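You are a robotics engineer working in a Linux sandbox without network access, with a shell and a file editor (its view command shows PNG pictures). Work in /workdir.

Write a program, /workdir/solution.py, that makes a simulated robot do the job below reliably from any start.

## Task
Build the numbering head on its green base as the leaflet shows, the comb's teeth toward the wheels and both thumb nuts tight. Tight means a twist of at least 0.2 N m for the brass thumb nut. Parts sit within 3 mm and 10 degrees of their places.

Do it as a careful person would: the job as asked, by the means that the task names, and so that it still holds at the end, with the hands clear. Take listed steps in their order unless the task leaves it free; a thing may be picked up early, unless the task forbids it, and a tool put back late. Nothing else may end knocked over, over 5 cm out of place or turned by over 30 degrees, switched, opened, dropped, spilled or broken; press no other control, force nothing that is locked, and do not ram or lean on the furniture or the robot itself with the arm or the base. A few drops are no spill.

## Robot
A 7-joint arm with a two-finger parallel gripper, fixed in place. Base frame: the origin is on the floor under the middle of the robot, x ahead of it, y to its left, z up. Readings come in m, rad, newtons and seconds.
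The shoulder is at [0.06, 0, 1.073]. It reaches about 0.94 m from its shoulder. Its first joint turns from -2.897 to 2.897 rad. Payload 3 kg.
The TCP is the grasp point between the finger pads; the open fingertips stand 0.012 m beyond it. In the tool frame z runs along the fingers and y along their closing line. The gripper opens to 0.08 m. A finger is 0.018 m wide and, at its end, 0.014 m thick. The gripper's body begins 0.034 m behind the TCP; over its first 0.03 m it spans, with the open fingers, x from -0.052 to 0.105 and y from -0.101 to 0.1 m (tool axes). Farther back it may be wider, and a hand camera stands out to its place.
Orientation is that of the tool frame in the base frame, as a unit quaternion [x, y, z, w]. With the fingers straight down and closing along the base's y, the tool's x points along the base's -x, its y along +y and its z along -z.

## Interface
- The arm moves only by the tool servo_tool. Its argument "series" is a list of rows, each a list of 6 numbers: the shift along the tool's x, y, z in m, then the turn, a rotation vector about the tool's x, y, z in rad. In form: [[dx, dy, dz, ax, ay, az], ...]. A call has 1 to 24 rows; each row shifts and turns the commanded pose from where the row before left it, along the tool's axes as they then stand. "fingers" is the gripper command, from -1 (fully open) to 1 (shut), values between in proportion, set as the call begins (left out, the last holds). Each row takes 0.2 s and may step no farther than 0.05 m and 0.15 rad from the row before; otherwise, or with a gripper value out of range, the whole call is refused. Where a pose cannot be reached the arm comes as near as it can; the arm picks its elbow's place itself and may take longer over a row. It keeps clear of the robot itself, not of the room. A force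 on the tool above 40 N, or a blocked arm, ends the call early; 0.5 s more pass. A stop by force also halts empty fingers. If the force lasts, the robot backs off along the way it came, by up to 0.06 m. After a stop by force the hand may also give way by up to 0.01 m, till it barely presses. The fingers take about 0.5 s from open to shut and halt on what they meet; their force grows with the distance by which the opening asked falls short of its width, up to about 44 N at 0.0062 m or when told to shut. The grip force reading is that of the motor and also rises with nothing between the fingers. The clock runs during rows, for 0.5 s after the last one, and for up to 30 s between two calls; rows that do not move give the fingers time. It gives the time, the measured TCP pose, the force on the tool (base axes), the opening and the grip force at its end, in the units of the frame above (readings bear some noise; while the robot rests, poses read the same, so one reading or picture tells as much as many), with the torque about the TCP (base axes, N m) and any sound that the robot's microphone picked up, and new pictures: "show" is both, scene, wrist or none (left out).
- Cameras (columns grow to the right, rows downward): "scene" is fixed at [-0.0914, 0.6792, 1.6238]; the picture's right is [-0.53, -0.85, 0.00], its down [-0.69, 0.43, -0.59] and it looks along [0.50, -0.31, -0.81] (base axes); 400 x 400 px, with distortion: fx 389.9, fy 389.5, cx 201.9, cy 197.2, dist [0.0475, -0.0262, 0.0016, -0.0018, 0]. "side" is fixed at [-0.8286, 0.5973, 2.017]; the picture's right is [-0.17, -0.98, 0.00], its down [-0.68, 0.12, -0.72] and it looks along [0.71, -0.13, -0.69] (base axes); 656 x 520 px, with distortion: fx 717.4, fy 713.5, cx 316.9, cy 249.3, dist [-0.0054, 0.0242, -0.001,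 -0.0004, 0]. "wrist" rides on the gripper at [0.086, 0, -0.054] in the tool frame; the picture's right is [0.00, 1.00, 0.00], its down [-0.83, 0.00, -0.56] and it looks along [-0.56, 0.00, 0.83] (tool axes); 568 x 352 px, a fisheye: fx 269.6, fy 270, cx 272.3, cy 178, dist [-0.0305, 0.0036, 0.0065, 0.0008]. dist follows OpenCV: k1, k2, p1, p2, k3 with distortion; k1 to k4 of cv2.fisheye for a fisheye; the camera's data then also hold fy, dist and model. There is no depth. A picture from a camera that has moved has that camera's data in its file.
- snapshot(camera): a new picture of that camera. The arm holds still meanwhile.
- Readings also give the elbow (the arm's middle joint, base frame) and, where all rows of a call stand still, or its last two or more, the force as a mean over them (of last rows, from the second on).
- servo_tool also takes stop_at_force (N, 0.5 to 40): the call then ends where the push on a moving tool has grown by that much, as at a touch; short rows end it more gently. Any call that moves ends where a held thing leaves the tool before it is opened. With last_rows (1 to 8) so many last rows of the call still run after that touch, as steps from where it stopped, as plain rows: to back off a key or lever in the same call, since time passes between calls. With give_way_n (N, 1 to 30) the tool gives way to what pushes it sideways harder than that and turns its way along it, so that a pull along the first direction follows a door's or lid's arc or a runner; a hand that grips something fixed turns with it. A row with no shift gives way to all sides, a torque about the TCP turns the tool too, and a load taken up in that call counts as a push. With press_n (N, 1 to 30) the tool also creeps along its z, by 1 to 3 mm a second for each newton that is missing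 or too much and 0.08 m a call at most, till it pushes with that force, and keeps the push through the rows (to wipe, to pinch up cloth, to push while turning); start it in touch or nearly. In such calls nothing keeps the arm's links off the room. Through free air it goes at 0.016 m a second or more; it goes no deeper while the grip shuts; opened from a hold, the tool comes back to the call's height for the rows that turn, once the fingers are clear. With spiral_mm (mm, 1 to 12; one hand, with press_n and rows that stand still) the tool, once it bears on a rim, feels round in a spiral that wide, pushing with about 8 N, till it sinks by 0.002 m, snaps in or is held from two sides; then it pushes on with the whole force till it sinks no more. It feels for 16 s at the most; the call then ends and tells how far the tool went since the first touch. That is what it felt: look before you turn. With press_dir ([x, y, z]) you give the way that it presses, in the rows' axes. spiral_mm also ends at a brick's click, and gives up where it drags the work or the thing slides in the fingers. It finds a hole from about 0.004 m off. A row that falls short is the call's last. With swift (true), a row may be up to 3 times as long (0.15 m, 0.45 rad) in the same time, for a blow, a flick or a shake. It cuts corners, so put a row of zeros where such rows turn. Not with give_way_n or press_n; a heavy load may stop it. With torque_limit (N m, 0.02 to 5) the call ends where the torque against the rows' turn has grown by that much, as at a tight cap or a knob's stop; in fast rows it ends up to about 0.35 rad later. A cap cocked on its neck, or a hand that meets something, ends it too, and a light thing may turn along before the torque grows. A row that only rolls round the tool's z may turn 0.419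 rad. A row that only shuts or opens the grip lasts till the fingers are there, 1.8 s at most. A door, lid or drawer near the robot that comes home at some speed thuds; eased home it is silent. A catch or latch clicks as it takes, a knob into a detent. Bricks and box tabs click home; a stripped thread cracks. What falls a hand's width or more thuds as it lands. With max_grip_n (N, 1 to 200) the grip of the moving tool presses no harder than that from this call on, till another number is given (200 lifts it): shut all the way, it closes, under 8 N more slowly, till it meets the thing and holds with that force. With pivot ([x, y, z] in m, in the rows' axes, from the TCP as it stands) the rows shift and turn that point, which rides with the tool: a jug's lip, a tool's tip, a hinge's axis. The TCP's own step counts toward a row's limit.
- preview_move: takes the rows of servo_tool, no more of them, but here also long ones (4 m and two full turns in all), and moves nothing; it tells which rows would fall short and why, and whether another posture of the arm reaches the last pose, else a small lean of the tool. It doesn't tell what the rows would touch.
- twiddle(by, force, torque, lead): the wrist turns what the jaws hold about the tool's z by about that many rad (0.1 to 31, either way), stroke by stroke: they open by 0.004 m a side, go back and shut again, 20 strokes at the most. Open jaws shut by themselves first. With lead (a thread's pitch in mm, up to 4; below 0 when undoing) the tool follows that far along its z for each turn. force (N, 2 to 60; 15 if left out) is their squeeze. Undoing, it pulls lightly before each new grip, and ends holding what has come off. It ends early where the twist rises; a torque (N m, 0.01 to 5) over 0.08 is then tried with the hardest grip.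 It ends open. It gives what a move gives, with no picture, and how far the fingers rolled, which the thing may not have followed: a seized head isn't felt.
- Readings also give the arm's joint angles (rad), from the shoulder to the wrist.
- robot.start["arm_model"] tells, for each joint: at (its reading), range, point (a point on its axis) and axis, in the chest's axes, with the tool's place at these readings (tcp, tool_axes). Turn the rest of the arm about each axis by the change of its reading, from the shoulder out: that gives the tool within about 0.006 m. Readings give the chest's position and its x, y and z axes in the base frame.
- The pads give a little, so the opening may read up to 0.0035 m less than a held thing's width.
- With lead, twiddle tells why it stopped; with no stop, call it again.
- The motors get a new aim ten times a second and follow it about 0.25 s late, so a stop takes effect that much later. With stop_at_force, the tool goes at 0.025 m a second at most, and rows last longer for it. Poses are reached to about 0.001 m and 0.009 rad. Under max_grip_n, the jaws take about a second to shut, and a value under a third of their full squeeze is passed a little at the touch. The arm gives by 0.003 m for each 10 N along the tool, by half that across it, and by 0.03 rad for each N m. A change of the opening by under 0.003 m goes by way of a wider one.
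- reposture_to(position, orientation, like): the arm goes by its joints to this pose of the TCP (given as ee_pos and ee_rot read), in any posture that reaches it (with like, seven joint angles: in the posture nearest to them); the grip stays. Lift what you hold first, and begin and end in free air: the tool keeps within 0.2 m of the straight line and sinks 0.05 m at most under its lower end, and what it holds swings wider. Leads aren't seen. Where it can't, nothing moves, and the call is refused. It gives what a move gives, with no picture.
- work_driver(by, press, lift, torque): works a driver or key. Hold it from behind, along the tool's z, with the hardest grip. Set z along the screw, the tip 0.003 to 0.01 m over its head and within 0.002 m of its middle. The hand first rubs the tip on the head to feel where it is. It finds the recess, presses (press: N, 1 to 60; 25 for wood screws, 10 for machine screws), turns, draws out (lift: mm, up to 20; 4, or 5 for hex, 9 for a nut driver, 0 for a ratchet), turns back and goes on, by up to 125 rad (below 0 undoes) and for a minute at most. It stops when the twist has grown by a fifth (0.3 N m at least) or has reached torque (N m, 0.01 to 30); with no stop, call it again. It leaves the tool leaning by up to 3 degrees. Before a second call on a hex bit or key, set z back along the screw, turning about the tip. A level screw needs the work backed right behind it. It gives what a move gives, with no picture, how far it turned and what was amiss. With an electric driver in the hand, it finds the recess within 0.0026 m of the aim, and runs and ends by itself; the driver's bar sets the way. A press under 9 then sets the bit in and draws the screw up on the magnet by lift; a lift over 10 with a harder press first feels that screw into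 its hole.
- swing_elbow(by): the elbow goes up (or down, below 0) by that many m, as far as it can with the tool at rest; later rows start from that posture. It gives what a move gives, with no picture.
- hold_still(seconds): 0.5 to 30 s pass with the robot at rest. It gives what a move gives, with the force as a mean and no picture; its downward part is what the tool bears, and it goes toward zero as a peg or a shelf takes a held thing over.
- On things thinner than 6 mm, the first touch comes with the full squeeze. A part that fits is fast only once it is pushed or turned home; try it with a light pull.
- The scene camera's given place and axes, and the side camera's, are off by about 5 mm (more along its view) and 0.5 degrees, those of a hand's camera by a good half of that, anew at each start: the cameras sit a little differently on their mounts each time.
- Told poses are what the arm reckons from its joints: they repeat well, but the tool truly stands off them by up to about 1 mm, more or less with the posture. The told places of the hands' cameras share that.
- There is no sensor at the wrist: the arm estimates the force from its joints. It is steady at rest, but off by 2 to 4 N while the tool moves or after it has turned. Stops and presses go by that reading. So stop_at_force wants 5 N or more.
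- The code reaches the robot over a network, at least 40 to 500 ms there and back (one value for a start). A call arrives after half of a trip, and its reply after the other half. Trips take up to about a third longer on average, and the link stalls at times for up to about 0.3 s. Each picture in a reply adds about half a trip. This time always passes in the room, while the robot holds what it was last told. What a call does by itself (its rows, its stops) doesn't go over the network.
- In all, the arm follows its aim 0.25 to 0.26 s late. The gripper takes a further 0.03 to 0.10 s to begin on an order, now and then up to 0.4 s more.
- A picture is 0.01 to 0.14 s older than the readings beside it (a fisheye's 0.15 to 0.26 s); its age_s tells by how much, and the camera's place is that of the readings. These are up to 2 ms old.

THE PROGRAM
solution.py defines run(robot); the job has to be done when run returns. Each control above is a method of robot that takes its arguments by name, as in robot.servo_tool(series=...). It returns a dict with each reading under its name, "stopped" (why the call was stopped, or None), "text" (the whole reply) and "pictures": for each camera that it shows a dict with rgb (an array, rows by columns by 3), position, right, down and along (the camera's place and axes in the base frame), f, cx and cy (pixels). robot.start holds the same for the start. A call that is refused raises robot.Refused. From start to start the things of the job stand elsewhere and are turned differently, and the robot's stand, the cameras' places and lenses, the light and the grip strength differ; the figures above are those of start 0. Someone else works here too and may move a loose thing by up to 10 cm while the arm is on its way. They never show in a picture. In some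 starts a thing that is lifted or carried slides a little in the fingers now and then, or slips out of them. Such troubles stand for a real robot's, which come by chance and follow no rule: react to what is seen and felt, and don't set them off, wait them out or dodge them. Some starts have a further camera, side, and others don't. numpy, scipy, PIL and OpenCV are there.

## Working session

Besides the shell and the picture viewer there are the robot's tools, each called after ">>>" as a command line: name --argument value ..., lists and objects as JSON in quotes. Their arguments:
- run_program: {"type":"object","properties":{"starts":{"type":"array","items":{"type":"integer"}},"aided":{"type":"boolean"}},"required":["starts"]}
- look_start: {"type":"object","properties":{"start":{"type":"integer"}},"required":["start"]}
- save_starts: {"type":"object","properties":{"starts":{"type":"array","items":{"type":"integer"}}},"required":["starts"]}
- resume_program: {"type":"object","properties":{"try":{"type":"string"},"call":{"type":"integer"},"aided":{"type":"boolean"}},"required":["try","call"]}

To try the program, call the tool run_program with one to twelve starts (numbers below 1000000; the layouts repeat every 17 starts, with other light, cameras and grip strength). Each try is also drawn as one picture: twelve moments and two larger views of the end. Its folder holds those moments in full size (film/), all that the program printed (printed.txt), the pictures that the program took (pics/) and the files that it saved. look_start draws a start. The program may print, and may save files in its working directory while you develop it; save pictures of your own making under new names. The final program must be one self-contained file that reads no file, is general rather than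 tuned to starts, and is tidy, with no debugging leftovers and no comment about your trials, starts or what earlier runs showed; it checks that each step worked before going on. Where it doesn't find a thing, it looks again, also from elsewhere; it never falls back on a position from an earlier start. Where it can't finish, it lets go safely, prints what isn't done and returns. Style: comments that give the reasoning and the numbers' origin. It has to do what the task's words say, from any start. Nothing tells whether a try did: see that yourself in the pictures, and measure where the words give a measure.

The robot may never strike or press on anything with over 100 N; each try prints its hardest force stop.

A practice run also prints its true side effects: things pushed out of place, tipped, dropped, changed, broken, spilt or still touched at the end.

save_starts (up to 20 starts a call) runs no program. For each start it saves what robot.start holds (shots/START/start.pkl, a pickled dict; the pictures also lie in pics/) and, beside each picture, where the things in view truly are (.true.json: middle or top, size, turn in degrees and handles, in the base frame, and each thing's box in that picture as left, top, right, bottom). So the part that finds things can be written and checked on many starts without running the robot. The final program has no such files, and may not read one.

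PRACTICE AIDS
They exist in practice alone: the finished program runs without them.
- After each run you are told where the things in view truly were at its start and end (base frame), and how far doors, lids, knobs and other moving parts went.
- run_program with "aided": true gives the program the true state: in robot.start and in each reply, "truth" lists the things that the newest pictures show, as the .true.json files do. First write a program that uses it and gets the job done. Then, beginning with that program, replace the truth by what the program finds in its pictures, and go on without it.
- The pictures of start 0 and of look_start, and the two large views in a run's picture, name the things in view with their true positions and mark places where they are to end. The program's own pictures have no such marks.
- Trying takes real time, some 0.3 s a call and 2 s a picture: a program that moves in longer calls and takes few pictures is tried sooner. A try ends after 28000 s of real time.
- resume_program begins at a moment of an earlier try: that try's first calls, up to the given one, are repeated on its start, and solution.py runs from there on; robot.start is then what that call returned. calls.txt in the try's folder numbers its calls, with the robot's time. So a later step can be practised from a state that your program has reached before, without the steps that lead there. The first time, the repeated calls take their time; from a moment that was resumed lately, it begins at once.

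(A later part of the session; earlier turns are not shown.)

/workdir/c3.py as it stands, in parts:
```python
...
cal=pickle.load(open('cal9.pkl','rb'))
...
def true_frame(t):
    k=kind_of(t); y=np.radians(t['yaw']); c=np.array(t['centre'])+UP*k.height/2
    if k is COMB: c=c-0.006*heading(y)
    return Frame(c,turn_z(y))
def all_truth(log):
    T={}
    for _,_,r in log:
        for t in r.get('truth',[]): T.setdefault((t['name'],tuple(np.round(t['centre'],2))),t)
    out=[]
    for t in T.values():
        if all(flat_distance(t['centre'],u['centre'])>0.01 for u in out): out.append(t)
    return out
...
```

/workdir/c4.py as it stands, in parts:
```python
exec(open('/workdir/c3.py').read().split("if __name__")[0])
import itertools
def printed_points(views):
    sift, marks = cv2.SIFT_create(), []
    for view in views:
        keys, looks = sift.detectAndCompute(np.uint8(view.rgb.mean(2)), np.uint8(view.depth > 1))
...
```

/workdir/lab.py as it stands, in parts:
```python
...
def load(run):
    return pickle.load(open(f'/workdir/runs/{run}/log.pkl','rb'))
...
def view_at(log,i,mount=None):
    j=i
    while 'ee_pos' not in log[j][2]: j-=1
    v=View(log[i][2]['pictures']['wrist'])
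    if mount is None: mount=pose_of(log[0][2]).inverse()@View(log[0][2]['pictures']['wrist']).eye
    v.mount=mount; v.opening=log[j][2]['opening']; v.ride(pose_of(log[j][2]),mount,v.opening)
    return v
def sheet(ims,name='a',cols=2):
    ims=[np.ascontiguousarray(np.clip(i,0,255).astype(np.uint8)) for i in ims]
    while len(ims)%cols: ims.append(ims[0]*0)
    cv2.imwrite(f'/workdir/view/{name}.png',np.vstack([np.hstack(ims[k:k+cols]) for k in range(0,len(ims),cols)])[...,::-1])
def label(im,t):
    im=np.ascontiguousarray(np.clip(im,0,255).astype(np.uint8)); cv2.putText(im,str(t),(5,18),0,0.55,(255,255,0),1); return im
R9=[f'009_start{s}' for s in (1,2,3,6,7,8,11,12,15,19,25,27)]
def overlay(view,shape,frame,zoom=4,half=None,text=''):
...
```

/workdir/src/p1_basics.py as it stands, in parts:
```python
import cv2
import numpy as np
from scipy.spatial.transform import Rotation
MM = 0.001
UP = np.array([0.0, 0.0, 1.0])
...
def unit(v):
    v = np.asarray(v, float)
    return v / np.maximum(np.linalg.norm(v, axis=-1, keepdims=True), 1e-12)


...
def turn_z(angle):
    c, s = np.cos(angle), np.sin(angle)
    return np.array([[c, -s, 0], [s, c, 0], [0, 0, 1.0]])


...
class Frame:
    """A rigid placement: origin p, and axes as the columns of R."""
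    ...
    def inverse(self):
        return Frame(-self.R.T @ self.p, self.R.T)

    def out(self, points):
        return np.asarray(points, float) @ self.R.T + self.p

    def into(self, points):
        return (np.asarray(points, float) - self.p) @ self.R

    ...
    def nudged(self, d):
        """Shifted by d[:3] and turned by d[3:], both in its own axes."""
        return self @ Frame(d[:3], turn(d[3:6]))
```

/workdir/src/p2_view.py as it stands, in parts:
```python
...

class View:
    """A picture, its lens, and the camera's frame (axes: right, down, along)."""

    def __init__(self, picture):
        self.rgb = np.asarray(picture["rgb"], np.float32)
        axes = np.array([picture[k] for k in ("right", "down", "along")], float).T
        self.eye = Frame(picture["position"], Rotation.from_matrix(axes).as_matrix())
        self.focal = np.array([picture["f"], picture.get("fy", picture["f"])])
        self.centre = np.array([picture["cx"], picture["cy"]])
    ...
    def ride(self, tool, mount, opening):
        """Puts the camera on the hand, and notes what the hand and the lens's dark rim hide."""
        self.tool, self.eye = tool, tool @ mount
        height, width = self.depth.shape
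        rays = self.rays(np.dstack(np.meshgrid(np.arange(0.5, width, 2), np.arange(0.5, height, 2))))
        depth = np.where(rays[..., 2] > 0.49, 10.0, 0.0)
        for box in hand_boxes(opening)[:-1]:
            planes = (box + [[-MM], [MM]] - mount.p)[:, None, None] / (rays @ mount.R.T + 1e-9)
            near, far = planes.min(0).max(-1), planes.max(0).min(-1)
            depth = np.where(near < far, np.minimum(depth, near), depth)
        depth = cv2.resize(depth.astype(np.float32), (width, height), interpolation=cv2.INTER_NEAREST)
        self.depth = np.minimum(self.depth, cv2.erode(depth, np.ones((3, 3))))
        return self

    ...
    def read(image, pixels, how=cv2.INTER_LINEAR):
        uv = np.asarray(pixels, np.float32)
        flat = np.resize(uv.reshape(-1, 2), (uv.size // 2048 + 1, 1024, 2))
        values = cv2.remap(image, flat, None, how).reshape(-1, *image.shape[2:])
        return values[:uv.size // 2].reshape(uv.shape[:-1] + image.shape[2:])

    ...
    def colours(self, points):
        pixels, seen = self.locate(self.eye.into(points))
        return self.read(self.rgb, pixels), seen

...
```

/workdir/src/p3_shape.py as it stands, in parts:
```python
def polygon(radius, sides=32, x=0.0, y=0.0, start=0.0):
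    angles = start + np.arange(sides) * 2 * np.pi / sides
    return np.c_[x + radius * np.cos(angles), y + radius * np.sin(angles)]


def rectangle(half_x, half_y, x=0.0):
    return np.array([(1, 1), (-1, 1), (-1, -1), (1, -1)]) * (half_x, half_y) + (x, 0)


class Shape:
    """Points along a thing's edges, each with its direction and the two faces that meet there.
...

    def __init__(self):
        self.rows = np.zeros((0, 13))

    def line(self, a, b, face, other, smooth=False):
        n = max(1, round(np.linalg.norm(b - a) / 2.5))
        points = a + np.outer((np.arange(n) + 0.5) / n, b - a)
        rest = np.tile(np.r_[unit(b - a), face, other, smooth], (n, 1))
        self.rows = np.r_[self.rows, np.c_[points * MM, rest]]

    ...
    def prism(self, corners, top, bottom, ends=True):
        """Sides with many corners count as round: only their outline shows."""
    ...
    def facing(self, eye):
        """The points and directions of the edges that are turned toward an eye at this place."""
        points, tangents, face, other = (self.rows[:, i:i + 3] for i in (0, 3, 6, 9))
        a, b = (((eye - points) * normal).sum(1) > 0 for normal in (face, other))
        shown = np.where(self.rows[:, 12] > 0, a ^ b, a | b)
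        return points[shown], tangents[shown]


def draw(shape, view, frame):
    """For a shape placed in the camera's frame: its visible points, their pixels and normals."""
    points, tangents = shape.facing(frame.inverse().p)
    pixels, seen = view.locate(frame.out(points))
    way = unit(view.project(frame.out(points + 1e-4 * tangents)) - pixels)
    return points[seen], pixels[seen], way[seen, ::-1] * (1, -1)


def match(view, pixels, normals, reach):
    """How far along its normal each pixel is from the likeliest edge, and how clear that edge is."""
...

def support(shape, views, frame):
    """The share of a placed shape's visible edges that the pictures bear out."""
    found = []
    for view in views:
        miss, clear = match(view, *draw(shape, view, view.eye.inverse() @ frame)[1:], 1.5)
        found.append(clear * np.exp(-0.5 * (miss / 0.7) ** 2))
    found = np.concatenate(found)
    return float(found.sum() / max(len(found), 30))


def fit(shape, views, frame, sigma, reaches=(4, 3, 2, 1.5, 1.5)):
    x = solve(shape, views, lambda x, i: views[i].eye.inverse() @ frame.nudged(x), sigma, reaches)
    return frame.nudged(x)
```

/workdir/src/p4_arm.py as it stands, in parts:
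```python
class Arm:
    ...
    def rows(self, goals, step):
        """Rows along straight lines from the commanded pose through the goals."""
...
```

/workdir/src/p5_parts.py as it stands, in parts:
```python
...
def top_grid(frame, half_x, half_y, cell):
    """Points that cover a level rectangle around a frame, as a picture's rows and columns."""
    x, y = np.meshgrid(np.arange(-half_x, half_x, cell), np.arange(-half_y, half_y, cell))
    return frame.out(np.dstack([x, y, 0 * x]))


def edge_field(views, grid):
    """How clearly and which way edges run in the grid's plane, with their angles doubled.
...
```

View /workdir/start0/pics/000_scene.png

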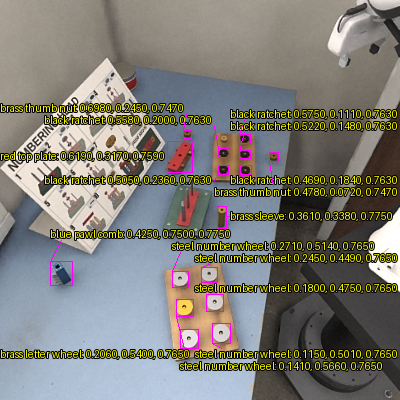

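View /workdir/start0/pics/000_wrist.png

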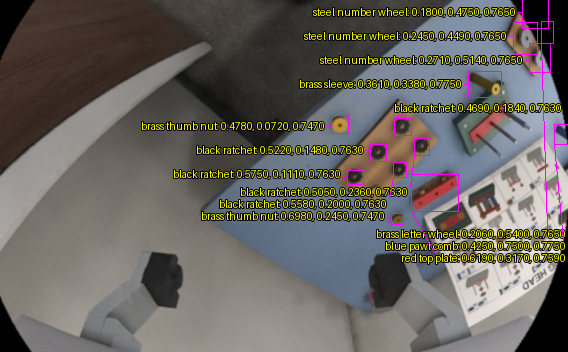

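```bash
cd /workdir; cat > v1.py <<'E'
exec(open('/workdir/lab.py').read())
ims=[]
for r in R9[:6]:
    log,notes=load(r); ims+= [label(view_at(log,notes[0][0]).rgb,r)]
    ims+=[label(view_at(log,notes[2][0]).rgb,r)]
sheet(ims,'a',3)
log,notes=load(R9[0]); print({k:(v if k not in('pictures','truth','text') else '..') for k,v in log[0][2].items()})
print({k:(v if k not in('pictures','truth') else '..') for k,v in log[1][2].items()})
print(log[0][2]['truth'][:3])
E
python3 v1.py; cat dev/arm0.py | head -60
```

```text
{'stopped': None, 'text': '..', 't': 0.0, 'ee_pos': [-0.0724, 0.4798, 1.1391], 'ee_rot': [0.001, 1.0, 0.001, 0.0], 'wrist_force': [0.0, 0.0, 0.0], 'torque': [0.0, 0.0, 0.0], 'opening': 0.08, 'grip_force': 0.1, 'joint angles': [0.901, -0.304, 0.85, 2.105, 0.239, 1.25, 1.651], 'elbow': [-0.0149, 0.005, 1.3909], 'chest position': [0.0002, 0.0001, 1.0729], 'chest axes': [[1.0, -0.0002, 0.0], [0.0002, 1.0, 0.0], [0.0, 0.0, 1.0]], 'truth': '..', 'pictures': '..', 'arm_model': {'at': [0.90111, -0.30439, 0.84945, 2.10434, 0.23894, 1.24966, 1.65126], 'range': [[-2.86234, 2.86234], [-1.72788, 1.72788], [-2.86234, 2.86234], [0.10472, 3.03687], [-2.86234, 2.86234], [-0.57596, 3.12414], [-3.64774, 2.07694]], 'point': [[0.06, 0.0, 0.0], [0.06, 0.0, 0.0], [0.0012, -0.0743, 0.3015], [-0.0151, 0.0049, 0.3178], [-0.0656, 0.3919, 0.273], [-0.0656, 0.3919, 0.273], [-0.0726, 0.4797, 0.1661]], 'axis': [[0.0, 0.0, 1.0], [-0.784, 0.6208, 0.0], [-0.1861, -0.235, 0.954], [-0.9625, -0.1517, -0.2251], [-0.0755, 0.9462, -0.3147], [-0.9968, -0.0797, -0.0004], [0.0004, 0.001, -1.0]], 'slides': [False, False, False, False, False, False, False], 'tcp': [-0.0726, 0.4798, 0.0661], 'tool_axes': [[-1.0, 0.0007, -0.0004], [0.0007, 1.0, 0.001], [0.0004, 0.001, -1.0]]}}
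{'stopped': None, 'text': "t: 3.4\nee_pos: [0.29, 0.51, 1.1521]\nee_rot: [-0.536, 0.831, -0.083, -0.125]\nwrist_force: [-2.0, 1.3, -0.1]\nmean force: [-0.87, 0.87, 0.09]\ntorque: [0.12, 0.53, -0.12]\nopening: 0.08\ngrip_force: 0.1\njoint angles: [0.724, 0.227, 0.482, 1.552, -0.089, 1.691, 0.07]\nelbow: [0.1409, 0.123, 1.3643]\njoints allow a turn about the tool's z of: [1.92, -4.363]\nchest position: [0.0002, 0.0001, 1.0729]\nchest axes: [[1.0, 0.0, 0.0], [0.0, 1.0, 0.0], [0.0, 0.0, 1.0]]", 't': 3.4, 'ee_pos': [0.29, 0.51, 1.1521], 'ee_rot': [-0.536, 0.831, -0.083, -0.125], 'wrist_force': [-2.0, 1.3, -0.1], 'mean force': [-0.87, 0.87, 0.09], 'torque': [0.12, 0.53, -0.12], 'opening': 0.08, 'grip_force': 0.1, 'joint angles': [0.724, 0.227, 0.482, 1.552, -0.089, 1.691, 0.07], 'elbow': [0.1409, 0.123, 1.3643], "joints allow a turn about the tool's z of": [1.92, -4.363], 'chest position': [0.0002, 0.0001, 1.0729], 'chest axes': [[1.0, 0.0, 0.0], [0.0, 1.0, 0.0], [0.0, 0.0, 1.0]], 'truth': '..', 'pictures': '..'}
[{'name': 'black ratchet', 'centre': [0.356, 0.367, 0.763], 'size': [0.031, 0.027, 0.004], 'yaw': -55.0, 'tilt': 0, 'foot_top_z': [0.761, 0.765]}, {'name': 'steel number wheel', 'centre': [0.07, 0.82, 0.765], 'size': [0.038, 0.036, 0.008], 'yaw': -76.0, 'tilt': 0, 'foot_top_z': [0.761, 0.769]}, {'name': 'black ratchet', 'centre': [0.393, 0.315, 0.763], 'size': [0.031, 0.027, 0.004], 'yaw': -42.0, 'tilt': 0, 'foot_top_z': [0.761, 0.765]}]

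import pickle
class Arm:
    def __init__(self, robot):
        self.robot, self.now = robot, robot.start
        self.aim = self.pose
        self.shots=[]
        self.truth=robot.start.get('truth')
    @property
    def pose(self):
        return Frame(self.now["ee_pos"], Rotation.from_quat(self.now["ee_rot"]).as_matrix())
    def go(self, goal, step=0.045, still=0, tag='go', **options):
        start=self.aim
        spin = rotvec(start.R.T @ goal.R); shift=goal.p-start.p
        n = int(max(1, np.ceil(np.linalg.norm(shift)/step), np.ceil(np.linalg.norm(spin)/0.14)))
        rows=[np.r_[(start.R@turn(spin*i/n)).T@shift/n, spin/n].tolist() for i in range(n)]+[STILL]*still
        for i in range(0,len(rows),24):
            self.now=self.robot.servo_tool(series=rows[i:i+24],**options)
            if self.now['stopped']: break
        p=self.pose
        e=p.p-goal.p; r=rotvec(p.R@goal.R.T)
        if self.now['stopped']: self.aim=p
        else:
            g=0.5 if np.linalg.norm(e)<0.002 else 0.85
            self.aim=Frame(goal.p+g*e, turn(0.5*r)@goal.R)
        self.say(tag,e,r)
    def say(self,tag,e=np.zeros(3),r=np.zeros(3)):
        n=self.now
        print(tag,'t',n['t'],'p',n['ee_pos'],'e',(e*1e3).round(1),(r*1e3).round(),'F',n['wrist_force'],'op',n['opening'],n['grip_force'],n['stopped'] or '', n.get('sound',''))
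    def grip(self,f,rows=3,**k):
        self.now=self.robot.servo_tool(series=[STILL]*rows,fingers=f,**k); self.say('grip')
    def snap(self,tag,cam='wrist'):
        r=self.robot.snapshot(camera=cam); self.shots.append((tag,r,self.now))
        if 'truth' in r: self.truth=r['truth']
        pickle.dump(self.shots,open('shots.pkl','wb'))
        return r
    def near(self,p,rad=0.03):
        for t in self.truth:
            if flat_distance(t['centre'],p)<rad: print('    ',t['name'],t['centre'],t['yaw'],t['tilt'])
def fing(w): return float(1-w/0.04)
BASE=Frame((0.43767,0.39417,0.76997),turn_z(2.3535))
```

View /workdir/view/a.png

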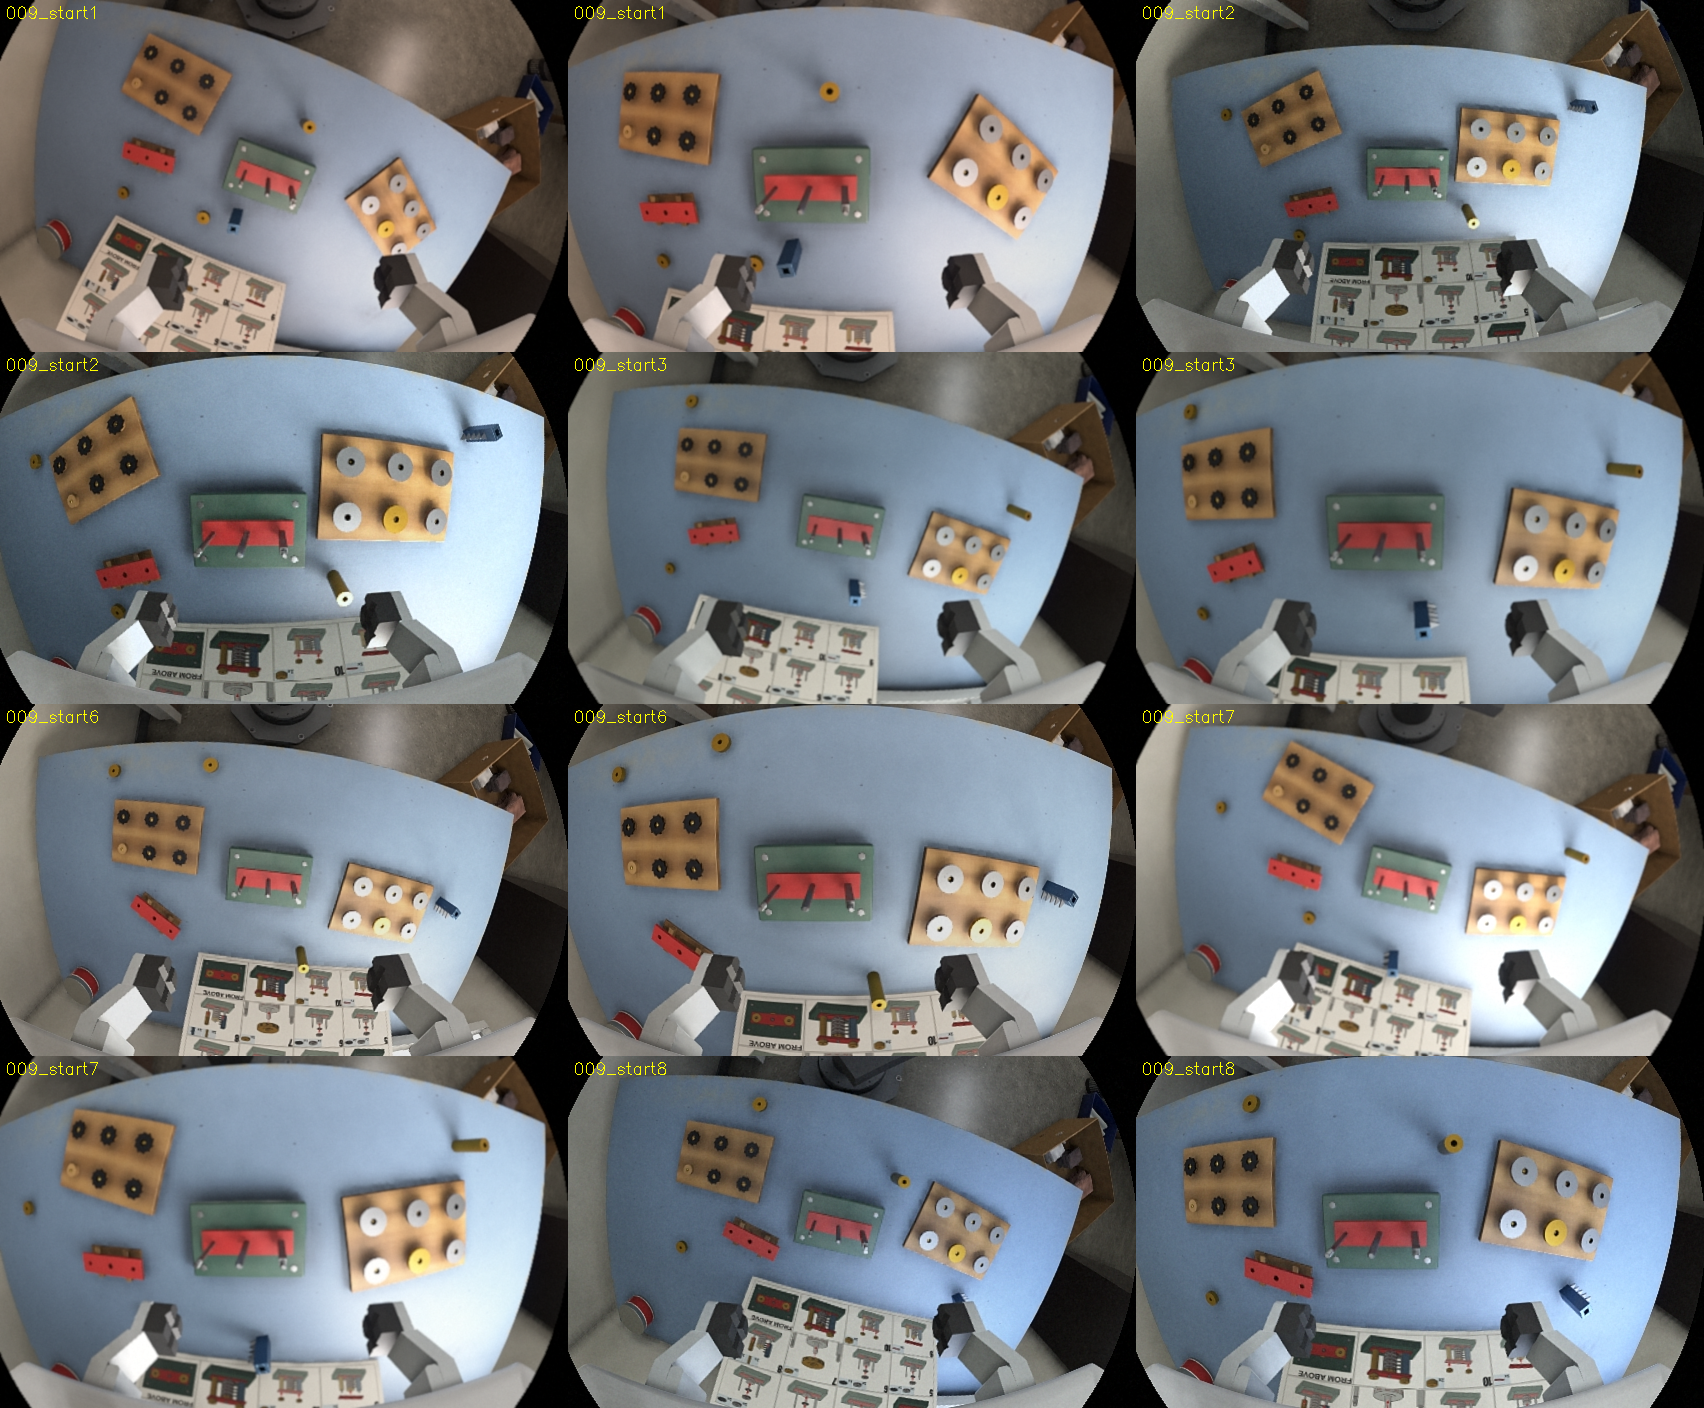

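```bash
cd /workdir; python3 - <<'E'
import re
p=open('src/p1_basics.py').read()
p=p.replace('import cv2\n','import itertools\n\nimport cv2\n')
open('src/p1_basics.py','w').write(p)

p=open('src/p2_view.py').read()
p=p.replace('''class View:''','''def distance_to_box(box, origin, rays):
    """How far each ray runs before it enters the box; infinite where it misses."""
    planes = np.array([(corner - origin) / (rays + 1e-9) for corner in box])
    near, far = planes.min(0).max(-1), planes.max(0).min(-1)
    return np.where((near < far) & (far > 0), near, np.inf)


class View:''')
p=p.replace('''            planes = (box + [[-MM], [MM]] - mount.p)[:, None, None] / (rays @ mount.R.T + 1e-9)
            near, far = planes.min(0).max(-1), planes.max(0).min(-1)
            depth = np.where(near < far, np.minimum(depth, near), depth)
''','''            depth = np.minimum(depth, distance_to_box(box + [[-MM], [MM]], mount.p, rays @ mount.R.T))
''')
open('src/p2_view.py','w').write(p)

p=open('src/p3_shape.py').read()
p=p.replace('''    def __init__(self):
        self.rows = np.zeros((0, 13))
''','''    def __init__(self, behind=None):
        self.rows = np.zeros((0, 13))
        self.behind = behind    # a box that may hide some of the points

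    @property
    def points(self):
        return self.rows[:, :3]
''')
p=p.replace('''        return points[shown], tangents[shown]''','''        if self.behind is not None:
            shown &= distance_to_box(self.behind, eye, points - eye) > 1
        return points[shown], tangents[shown]''')
p=p.replace('''def support(shape, views, frame):
    """The share of a placed shape's visible edges that the pictures bear out."""
    found = []
    for view in views:
        miss, clear = match(view, *draw(shape, view, view.eye.inverse() @ frame)[1:], 1.5)
        found.append(clear * np.exp(-0.5 * (miss / 0.7) ** 2))
    found = np.concatenate(found)
    return float(found.sum() / max(len(found), 30))
''','''def borne_out(shape, views, frame):
    """For each visible point of a placed shape: how well (0 to 1) an edge in the pictures lies there."""
    found = []
    for view in views:
        miss, clear = match(view, *draw(shape, view, view.eye.inverse() @ frame)[1:], 1.5)
        found.append(clear * np.exp(-0.5 * (miss / 0.7) ** 2))
    return np.concatenate(found)


def support(shape, views, frame):
    found = borne_out(shape, views, frame)
    return float(found.sum() / max(len(found), 30))
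''')
open('src/p3_shape.py','w').write(p)
E
cat > e1.py <<'E'
exec(open('/workdir/c3.py').read().split("if __name__")[0])
SIDE=Shape().prism(rectangle(4,4,43),70,4).prism(polygon(3,24,-43),78,4,ends=False)
TEETH=Shape(behind=MM*np.array([(-10.5,-10.5,-70),(10.5,10.5,0.5)]))
for z in -19.5-12*np.arange(5):
    for s in (-1,1): TEETH.line(np.array([11,5.7*s,z]),np.array([22,0.5*s,z]),UP,-UP)
for r in R9:
    log,notes=load(r); M=Frame(*cal[r][2:]); B=Frame(*cal[r][:2]); views=[view_at(log,n[0],M) for n in notes]
    s=[support(SIDE,views[6:],B@Frame(R=turn_z(a))) for a in (0,np.pi)]
    t=[t for t in all_truth(log) if 'comb' in t['name']][0]; f=true_frame(t)
    V=views[1:4]
    f=fit(COMB.shape,V,f,[.002,.002,.001,0,0,.1],(3,2,1.5))
    ev=[borne_out(TEETH,V,f@Frame(R=turn_z(k*np.pi/2))) for k in range(4)]
    print(r,np.array(s),'teeth',[(len(e),round(e.mean(),2) if len(e) else 0) for e in ev])
E
python3 e1.py
```

```text
009_start1 [0.6  0.16] teeth [(30, np.float64(0.23)), (108, np.float64(0.02)), (138, np.float64(0.11)), (29, np.float64(0.01))]
009_start2 [0.53 0.2 ] teeth [(107, np.float64(0.4)), (85, np.float64(0.1)), (4, np.float64(0.0)), (87, np.float64(0.11))]
009_start3 [0.6  0.16] teeth [(50, np.float64(0.39)), (139, np.float64(0.06)), (100, np.float64(0.09)), (3, np.float64(0.15))]
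009_start6 [0.62 0.21] teeth [(122, np.float64(0.4)), (0, 0), (91, np.float64(0.12)), (120, np.float64(0.1))]
009_start7 [0.54 0.17] teeth [(35, np.float64(0.29)), (0, 0), (50, np.float64(0.03)), (50, np.float64(0.08))]
009_start8 [0.65 0.16] teeth [(105, np.float64(0.37)), (150, np.float64(0.11)), (121, np.float64(0.05)), (0, 0)]
009_start11 [0.6  0.16] teeth [(150, np.float64(0.25)), (50, np.float64(0.07)), (26, np.float64(0.05)), (104, np.float64(0.25))]
009_start12 [0.61 0.17] teeth [(108, np.float64(0.27)), (14, np.float64(0.08)), (74, np.float64(0.07)), (127, np.float64(0.06))]
009_start15 [0.67 0.18] teeth [(150, np.float64(0.35)), (135, np.float64(0.07)), (47, np.float64(0.06)), (102, np.float64(0.08))]
009_start19 [0.6  0.14] teeth [(100, np.float64(0.48)), (85, np.float64(0.04)), (4, np.float64(0.0)), (86, np.float64(0.07))]
009_start25 [0.53 0.19] teeth [(105, np.float64(0.23)), (150, np.float64(0.09)), (120, np.float64(0.02)), (0, 0)]
009_start27 [0.53 0.17] teeth [(148, np.float64(0.28)), (131, np.float64(0.1)), (17, np.float64(0.01)), (50, np.float64(0.02))]
```

```bash
cd /workdir; cat > e2.py <<'E'
exec(open('/workdir/e1.py').read().split("for r in R9")[0])
ims=[]
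for r in ['009_start11','009_start2','009_start19','009_start3']:
    log,notes=load(r); M=Frame(*cal[r][2:]); B=Frame(*cal[r][:2]); views=[view_at(log,n[0],M) for n in notes]
    t=[t for t in all_truth(log) if 'comb' in t['name']][0]; f=true_frame(t)
    f=fit(COMB.shape,views[1:6],f,[.002,.002,.001,0,0,.1],(3,2,1.5))
    vs=sorted([v for v in views if len(draw(TEETH,v,v.eye.inverse()@f)[0])>30],key=lambda v:np.linalg.norm(v.eye.p-f.p))[:4]
    for v in vs: ims.append(overlay(v,TEETH,f,6,36,r))
sheet(ims,cols=4)
E
python3 e2.py
```

```text
(no output)
```

View /workdir/view/a.png

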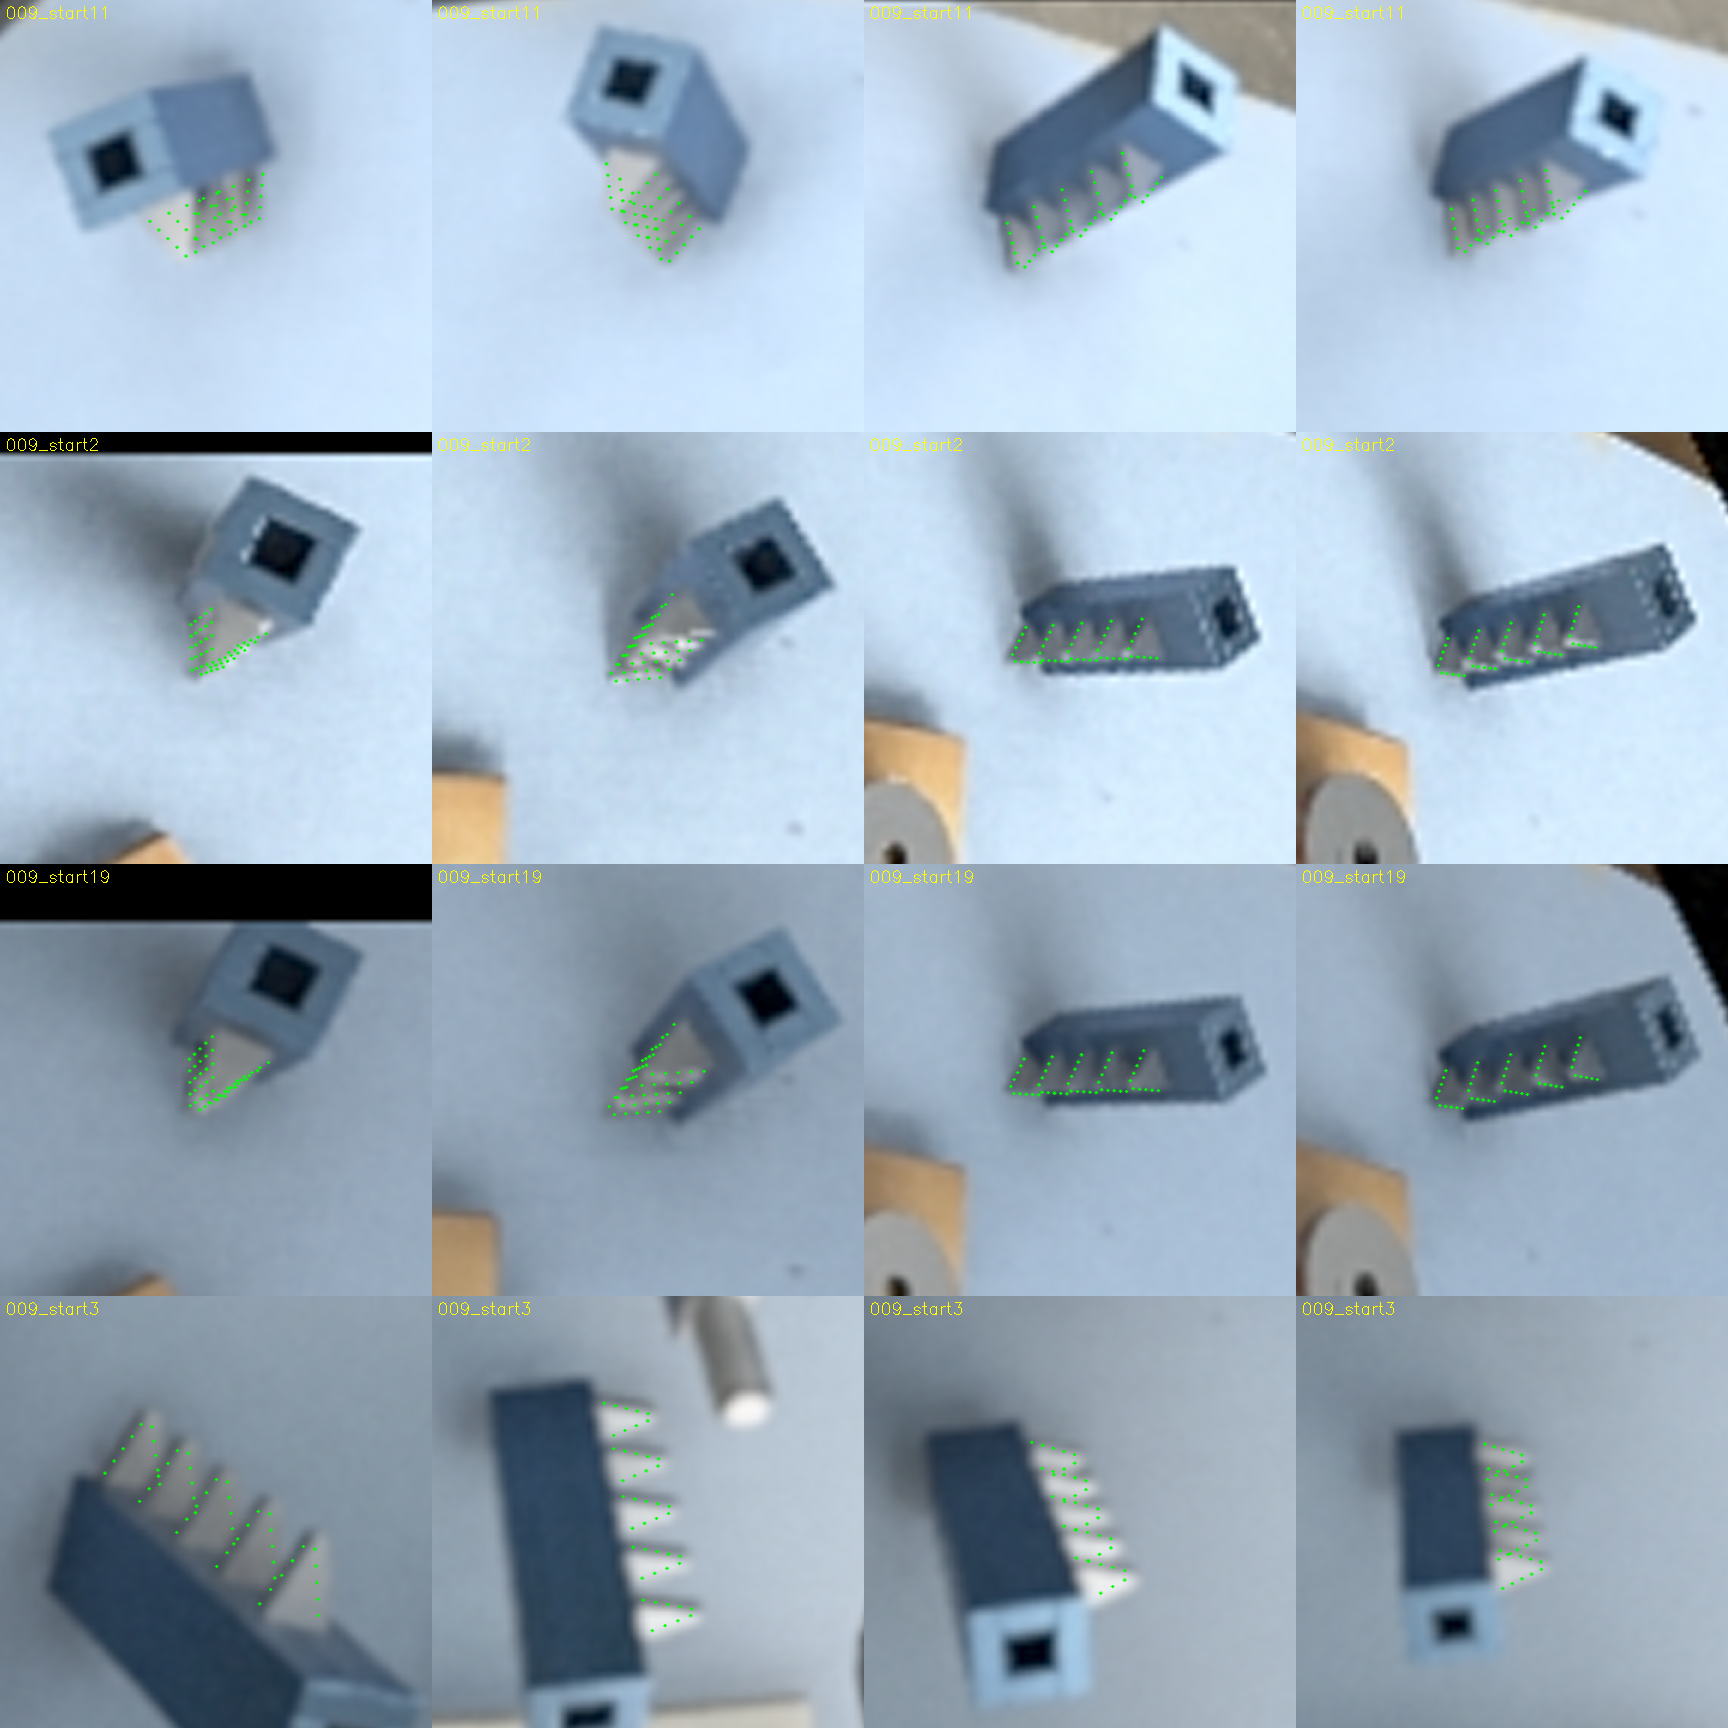

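```bash
cd /workdir; cat > e3.py <<'E'
exec(open('/workdir/e1.py').read().split("for r in R9")[0])
TP=MM*np.array([(x,0,z) for z in -19.5-12*np.arange(5) for x in (13,16,19)])
def grey(V,f):
    out=[]
    for v in V:
        c,s=v.colours(f.out(TP)); eye=f.into(v.eye.p); s=s&(distance_to_box(TEETH.behind,eye,TP-eye)>1)
        L=np.log(c[s]+8); out.append(np.exp(-0.5*(((L[:,0]-L[:,2])/0.1)**2)))
    return np.concatenate(out)
for r in R9:
    log,notes=load(r); M=Frame(*cal[r][2:]); B=Frame(*cal[r][:2]); views=[view_at(log,n[0],M) for n in notes]
    t=[t for t in all_truth(log) if 'comb' in t['name']][0]; f=true_frame(t)
    for V in (views[1:4],views[:4]+views[6:]):
        f=fit(COMB.shape,V,f,[.002,.002,.001,0,0,.1],(3,2,1.5))
        F=[f@Frame(R=turn_z(k*np.pi/2)) for k in range(4)]
        ev=[borne_out(TEETH,V,g) for g in F]; gv=[grey(V,g) for g in F]
        print(r[-3:],np.array([e.sum()/(len(e)+10) for e in ev]),np.array([e.sum()/(len(e)+3) for e in gv]),end=' | ')
    print()
E
python3 e3.py
cat > e4.py <<'E'
src=open('/workdir/c4.py').read()
exec(src.split("ims=[]")[0])
ims=[]
SH=Shape().rim(rectangle(215,160))
for r in R9:
    log,notes=load(r); M=Frame(*cal[r][2:]); B=Frame(*cal[r][:2]); views=[view_at(log,n[0],M) for n in notes]
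    V=views[:4]+views[6:]
    P=printed_points(V); P=P[(P[:,2]>0.755)&(np.linalg.norm(B.into(P)[:,:2],axis=1)>0.09)&(np.linalg.norm(P-B.p,axis=1)<0.7)]
    rng=np.random.default_rng(0); best=[]
    for a,b,c in rng.choice(P,(600,3)):
        n=unit(np.cross(b-a,c-a)); on=P[abs((P-a)@n)<0.003]
        if 0.05<abs(n[2])<0.85 and len(on)>len(best): best=on
    c=best.mean(0); n=np.linalg.svd(best-c)[2][2]; n*=np.sign(n[2])
    x=unit(np.cross(UP,n)); F=Frame(c,np.c_[x,np.cross(n,x),n]); F=F.nudged([0,(0.74-c[2])/F.R[2,1],0,0,0,0]); q=F.into(best)
    g=top_grid(F.nudged([0,0.16,0,0,0,0]),0.45,0.17,0.003)
    fl=edge_field(V,g); prof=fl[6:60,:,0].mean(0); xs=F.into(g[0])[:,0]
    pk=[(round(xs[i]*1e3),round(float(prof[i]),2)) for i in range(1,len(xs)-1) if prof[i]>0.25 and prof[i]>=prof[i-1:i+2].max()]
    print(r[-3:],(np.sort(q[:,0])[[1,-2]]*1e3).round(),pk)
    cs=[v.colours(g) for v in V]; im=sum(c*s[...,None] for c,s in cs)/np.maximum(sum(s for c,s in cs),1)[...,None]
    ims.append(label(cv2.resize(im[::-1],None,fx=1.5,fy=1.5),r))
sheet(ims,cols=3)
E
python3 e4.py
```

```text
rt1 [0.17 0.02 0.11 0.01] [0.61 0.17 0.17 0.34] | rt1 [0.2  0.02 0.07 0.06] [0.72 0.32 0.19 0.47] | 
rt2 [0.37 0.09 0.   0.1 ] [0.48 0.04 0.01 0.03] | rt2 [0.37 0.08 0.   0.12] [0.42 0.04 0.01 0.03] | 
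rt3 [0.32 0.05 0.08 0.03] [0.67 0.02 0.04 0.  ] | rt3 [0.34 0.05 0.07 0.04] [0.8  0.01 0.06 0.07] | 
rt6 [0.37 0.   0.11 0.09] [0.69 0.   0.13 0.05] | rt6 [0.37 0.   0.09 0.09] [0.68 0.   0.11 0.07] | 
rt7 [0.22 0.   0.03 0.07] [0.32 0.   0.05 0.01] | rt7 [0.26 0.   0.06 0.06] [0.66 0.   0.19 0.01] | 
rt8 [0.33 0.1  0.05 0.  ] [0.26 0.   0.   0.  ] | rt8 [0.35 0.08 0.07 0.01] [0.19 0.   0.   0.  ] | 
t11 [0.23 0.06 0.04 0.23] [0.36 0.   0.02 0.01] | t11 [0.24 0.04 0.05 0.13] [0.29 0.01 0.02 0.02] | 
t12 [0.25 0.04 0.06 0.06] [0.48 0.   0.01 0.  ] | t12 [0.28 0.04 0.06 0.06] [0.37 0.   0.01 0.  ] | 
t15 [0.33 0.07 0.05 0.07] [0.13 0.   0.   0.02] | t15 [0.36 0.08 0.06 0.08] [0.1  0.01 0.   0.07] | 
t19 [0.44 0.04 0.   0.06] [0.41 0.01 0.   0.02] | t19 [0.38 0.04 0.   0.06] [0.32 0.02 0.   0.02] | 
t25 [0.21 0.08 0.02 0.  ] [0.84 0.09 0.71 0.  ] | t25 [0.27 0.09 0.03 0.01] [0.87 0.1  0.6  0.  ] | 
t27 [0.26 0.09 0.   0.02] [0.4  0.08 0.1  0.05] | t27 [0.21 0.08 0.   0.03] [0.49 0.1  0.13 0.07] | 
rt1 [-115.  268.] [(-132, 0.72), (-27, 0.57), (75, 0.41), (180, 0.28), (291, 0.72)]
rt2 [-205.  182.] [(-219, 0.55), (-111, 0.43), (-12, 0.63), (93, 0.54), (201, 0.7)]
rt3 [-88. 134.] [(-120, 0.63), (-12, 0.59), (90, 0.58), (306, 0.37)]
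rt6 [-223.  148.] [(-255, 0.37), (-147, 0.47), (-45, 0.58), (-30, 0.26), (54, 0.67), (165, 0.78)]
rt7 [-172.  120.] [(-204, 0.34), (-99, 0.44), (3, 0.55), (18, 0.26), (105, 0.56), (216, 0.3)]
rt8 [-202.  160.] [(-243, 0.51), (-135, 0.49), (-33, 0.64), (66, 0.64), (177, 0.57)]
t11 [-142.  145.] [(-174, 0.51), (-63, 0.46), (33, 0.59), (135, 0.44)]
t12 [-125.  243.] [(-159, 0.64), (-51, 0.68), (48, 0.61), (150, 0.34), (264, 0.53)]
t15 [-169.  155.] [(-246, 0.36), (-135, 0.41), (-39, 0.64), (63, 0.63), (174, 0.62)]
t19 [-218.  170.] [(-231, 0.63), (-123, 0.5), (-24, 0.67), (78, 0.66), (189, 0.8)]
t25 [-204.  159.] [(-240, 0.58), (-135, 0.46), (-36, 0.63), (66, 0.66), (177, 0.57)]
t27 [-106.  274.] [(-117, 0.72), (-9, 0.59), (90, 0.5), (189, 0.37), (300, 0.66)]
```

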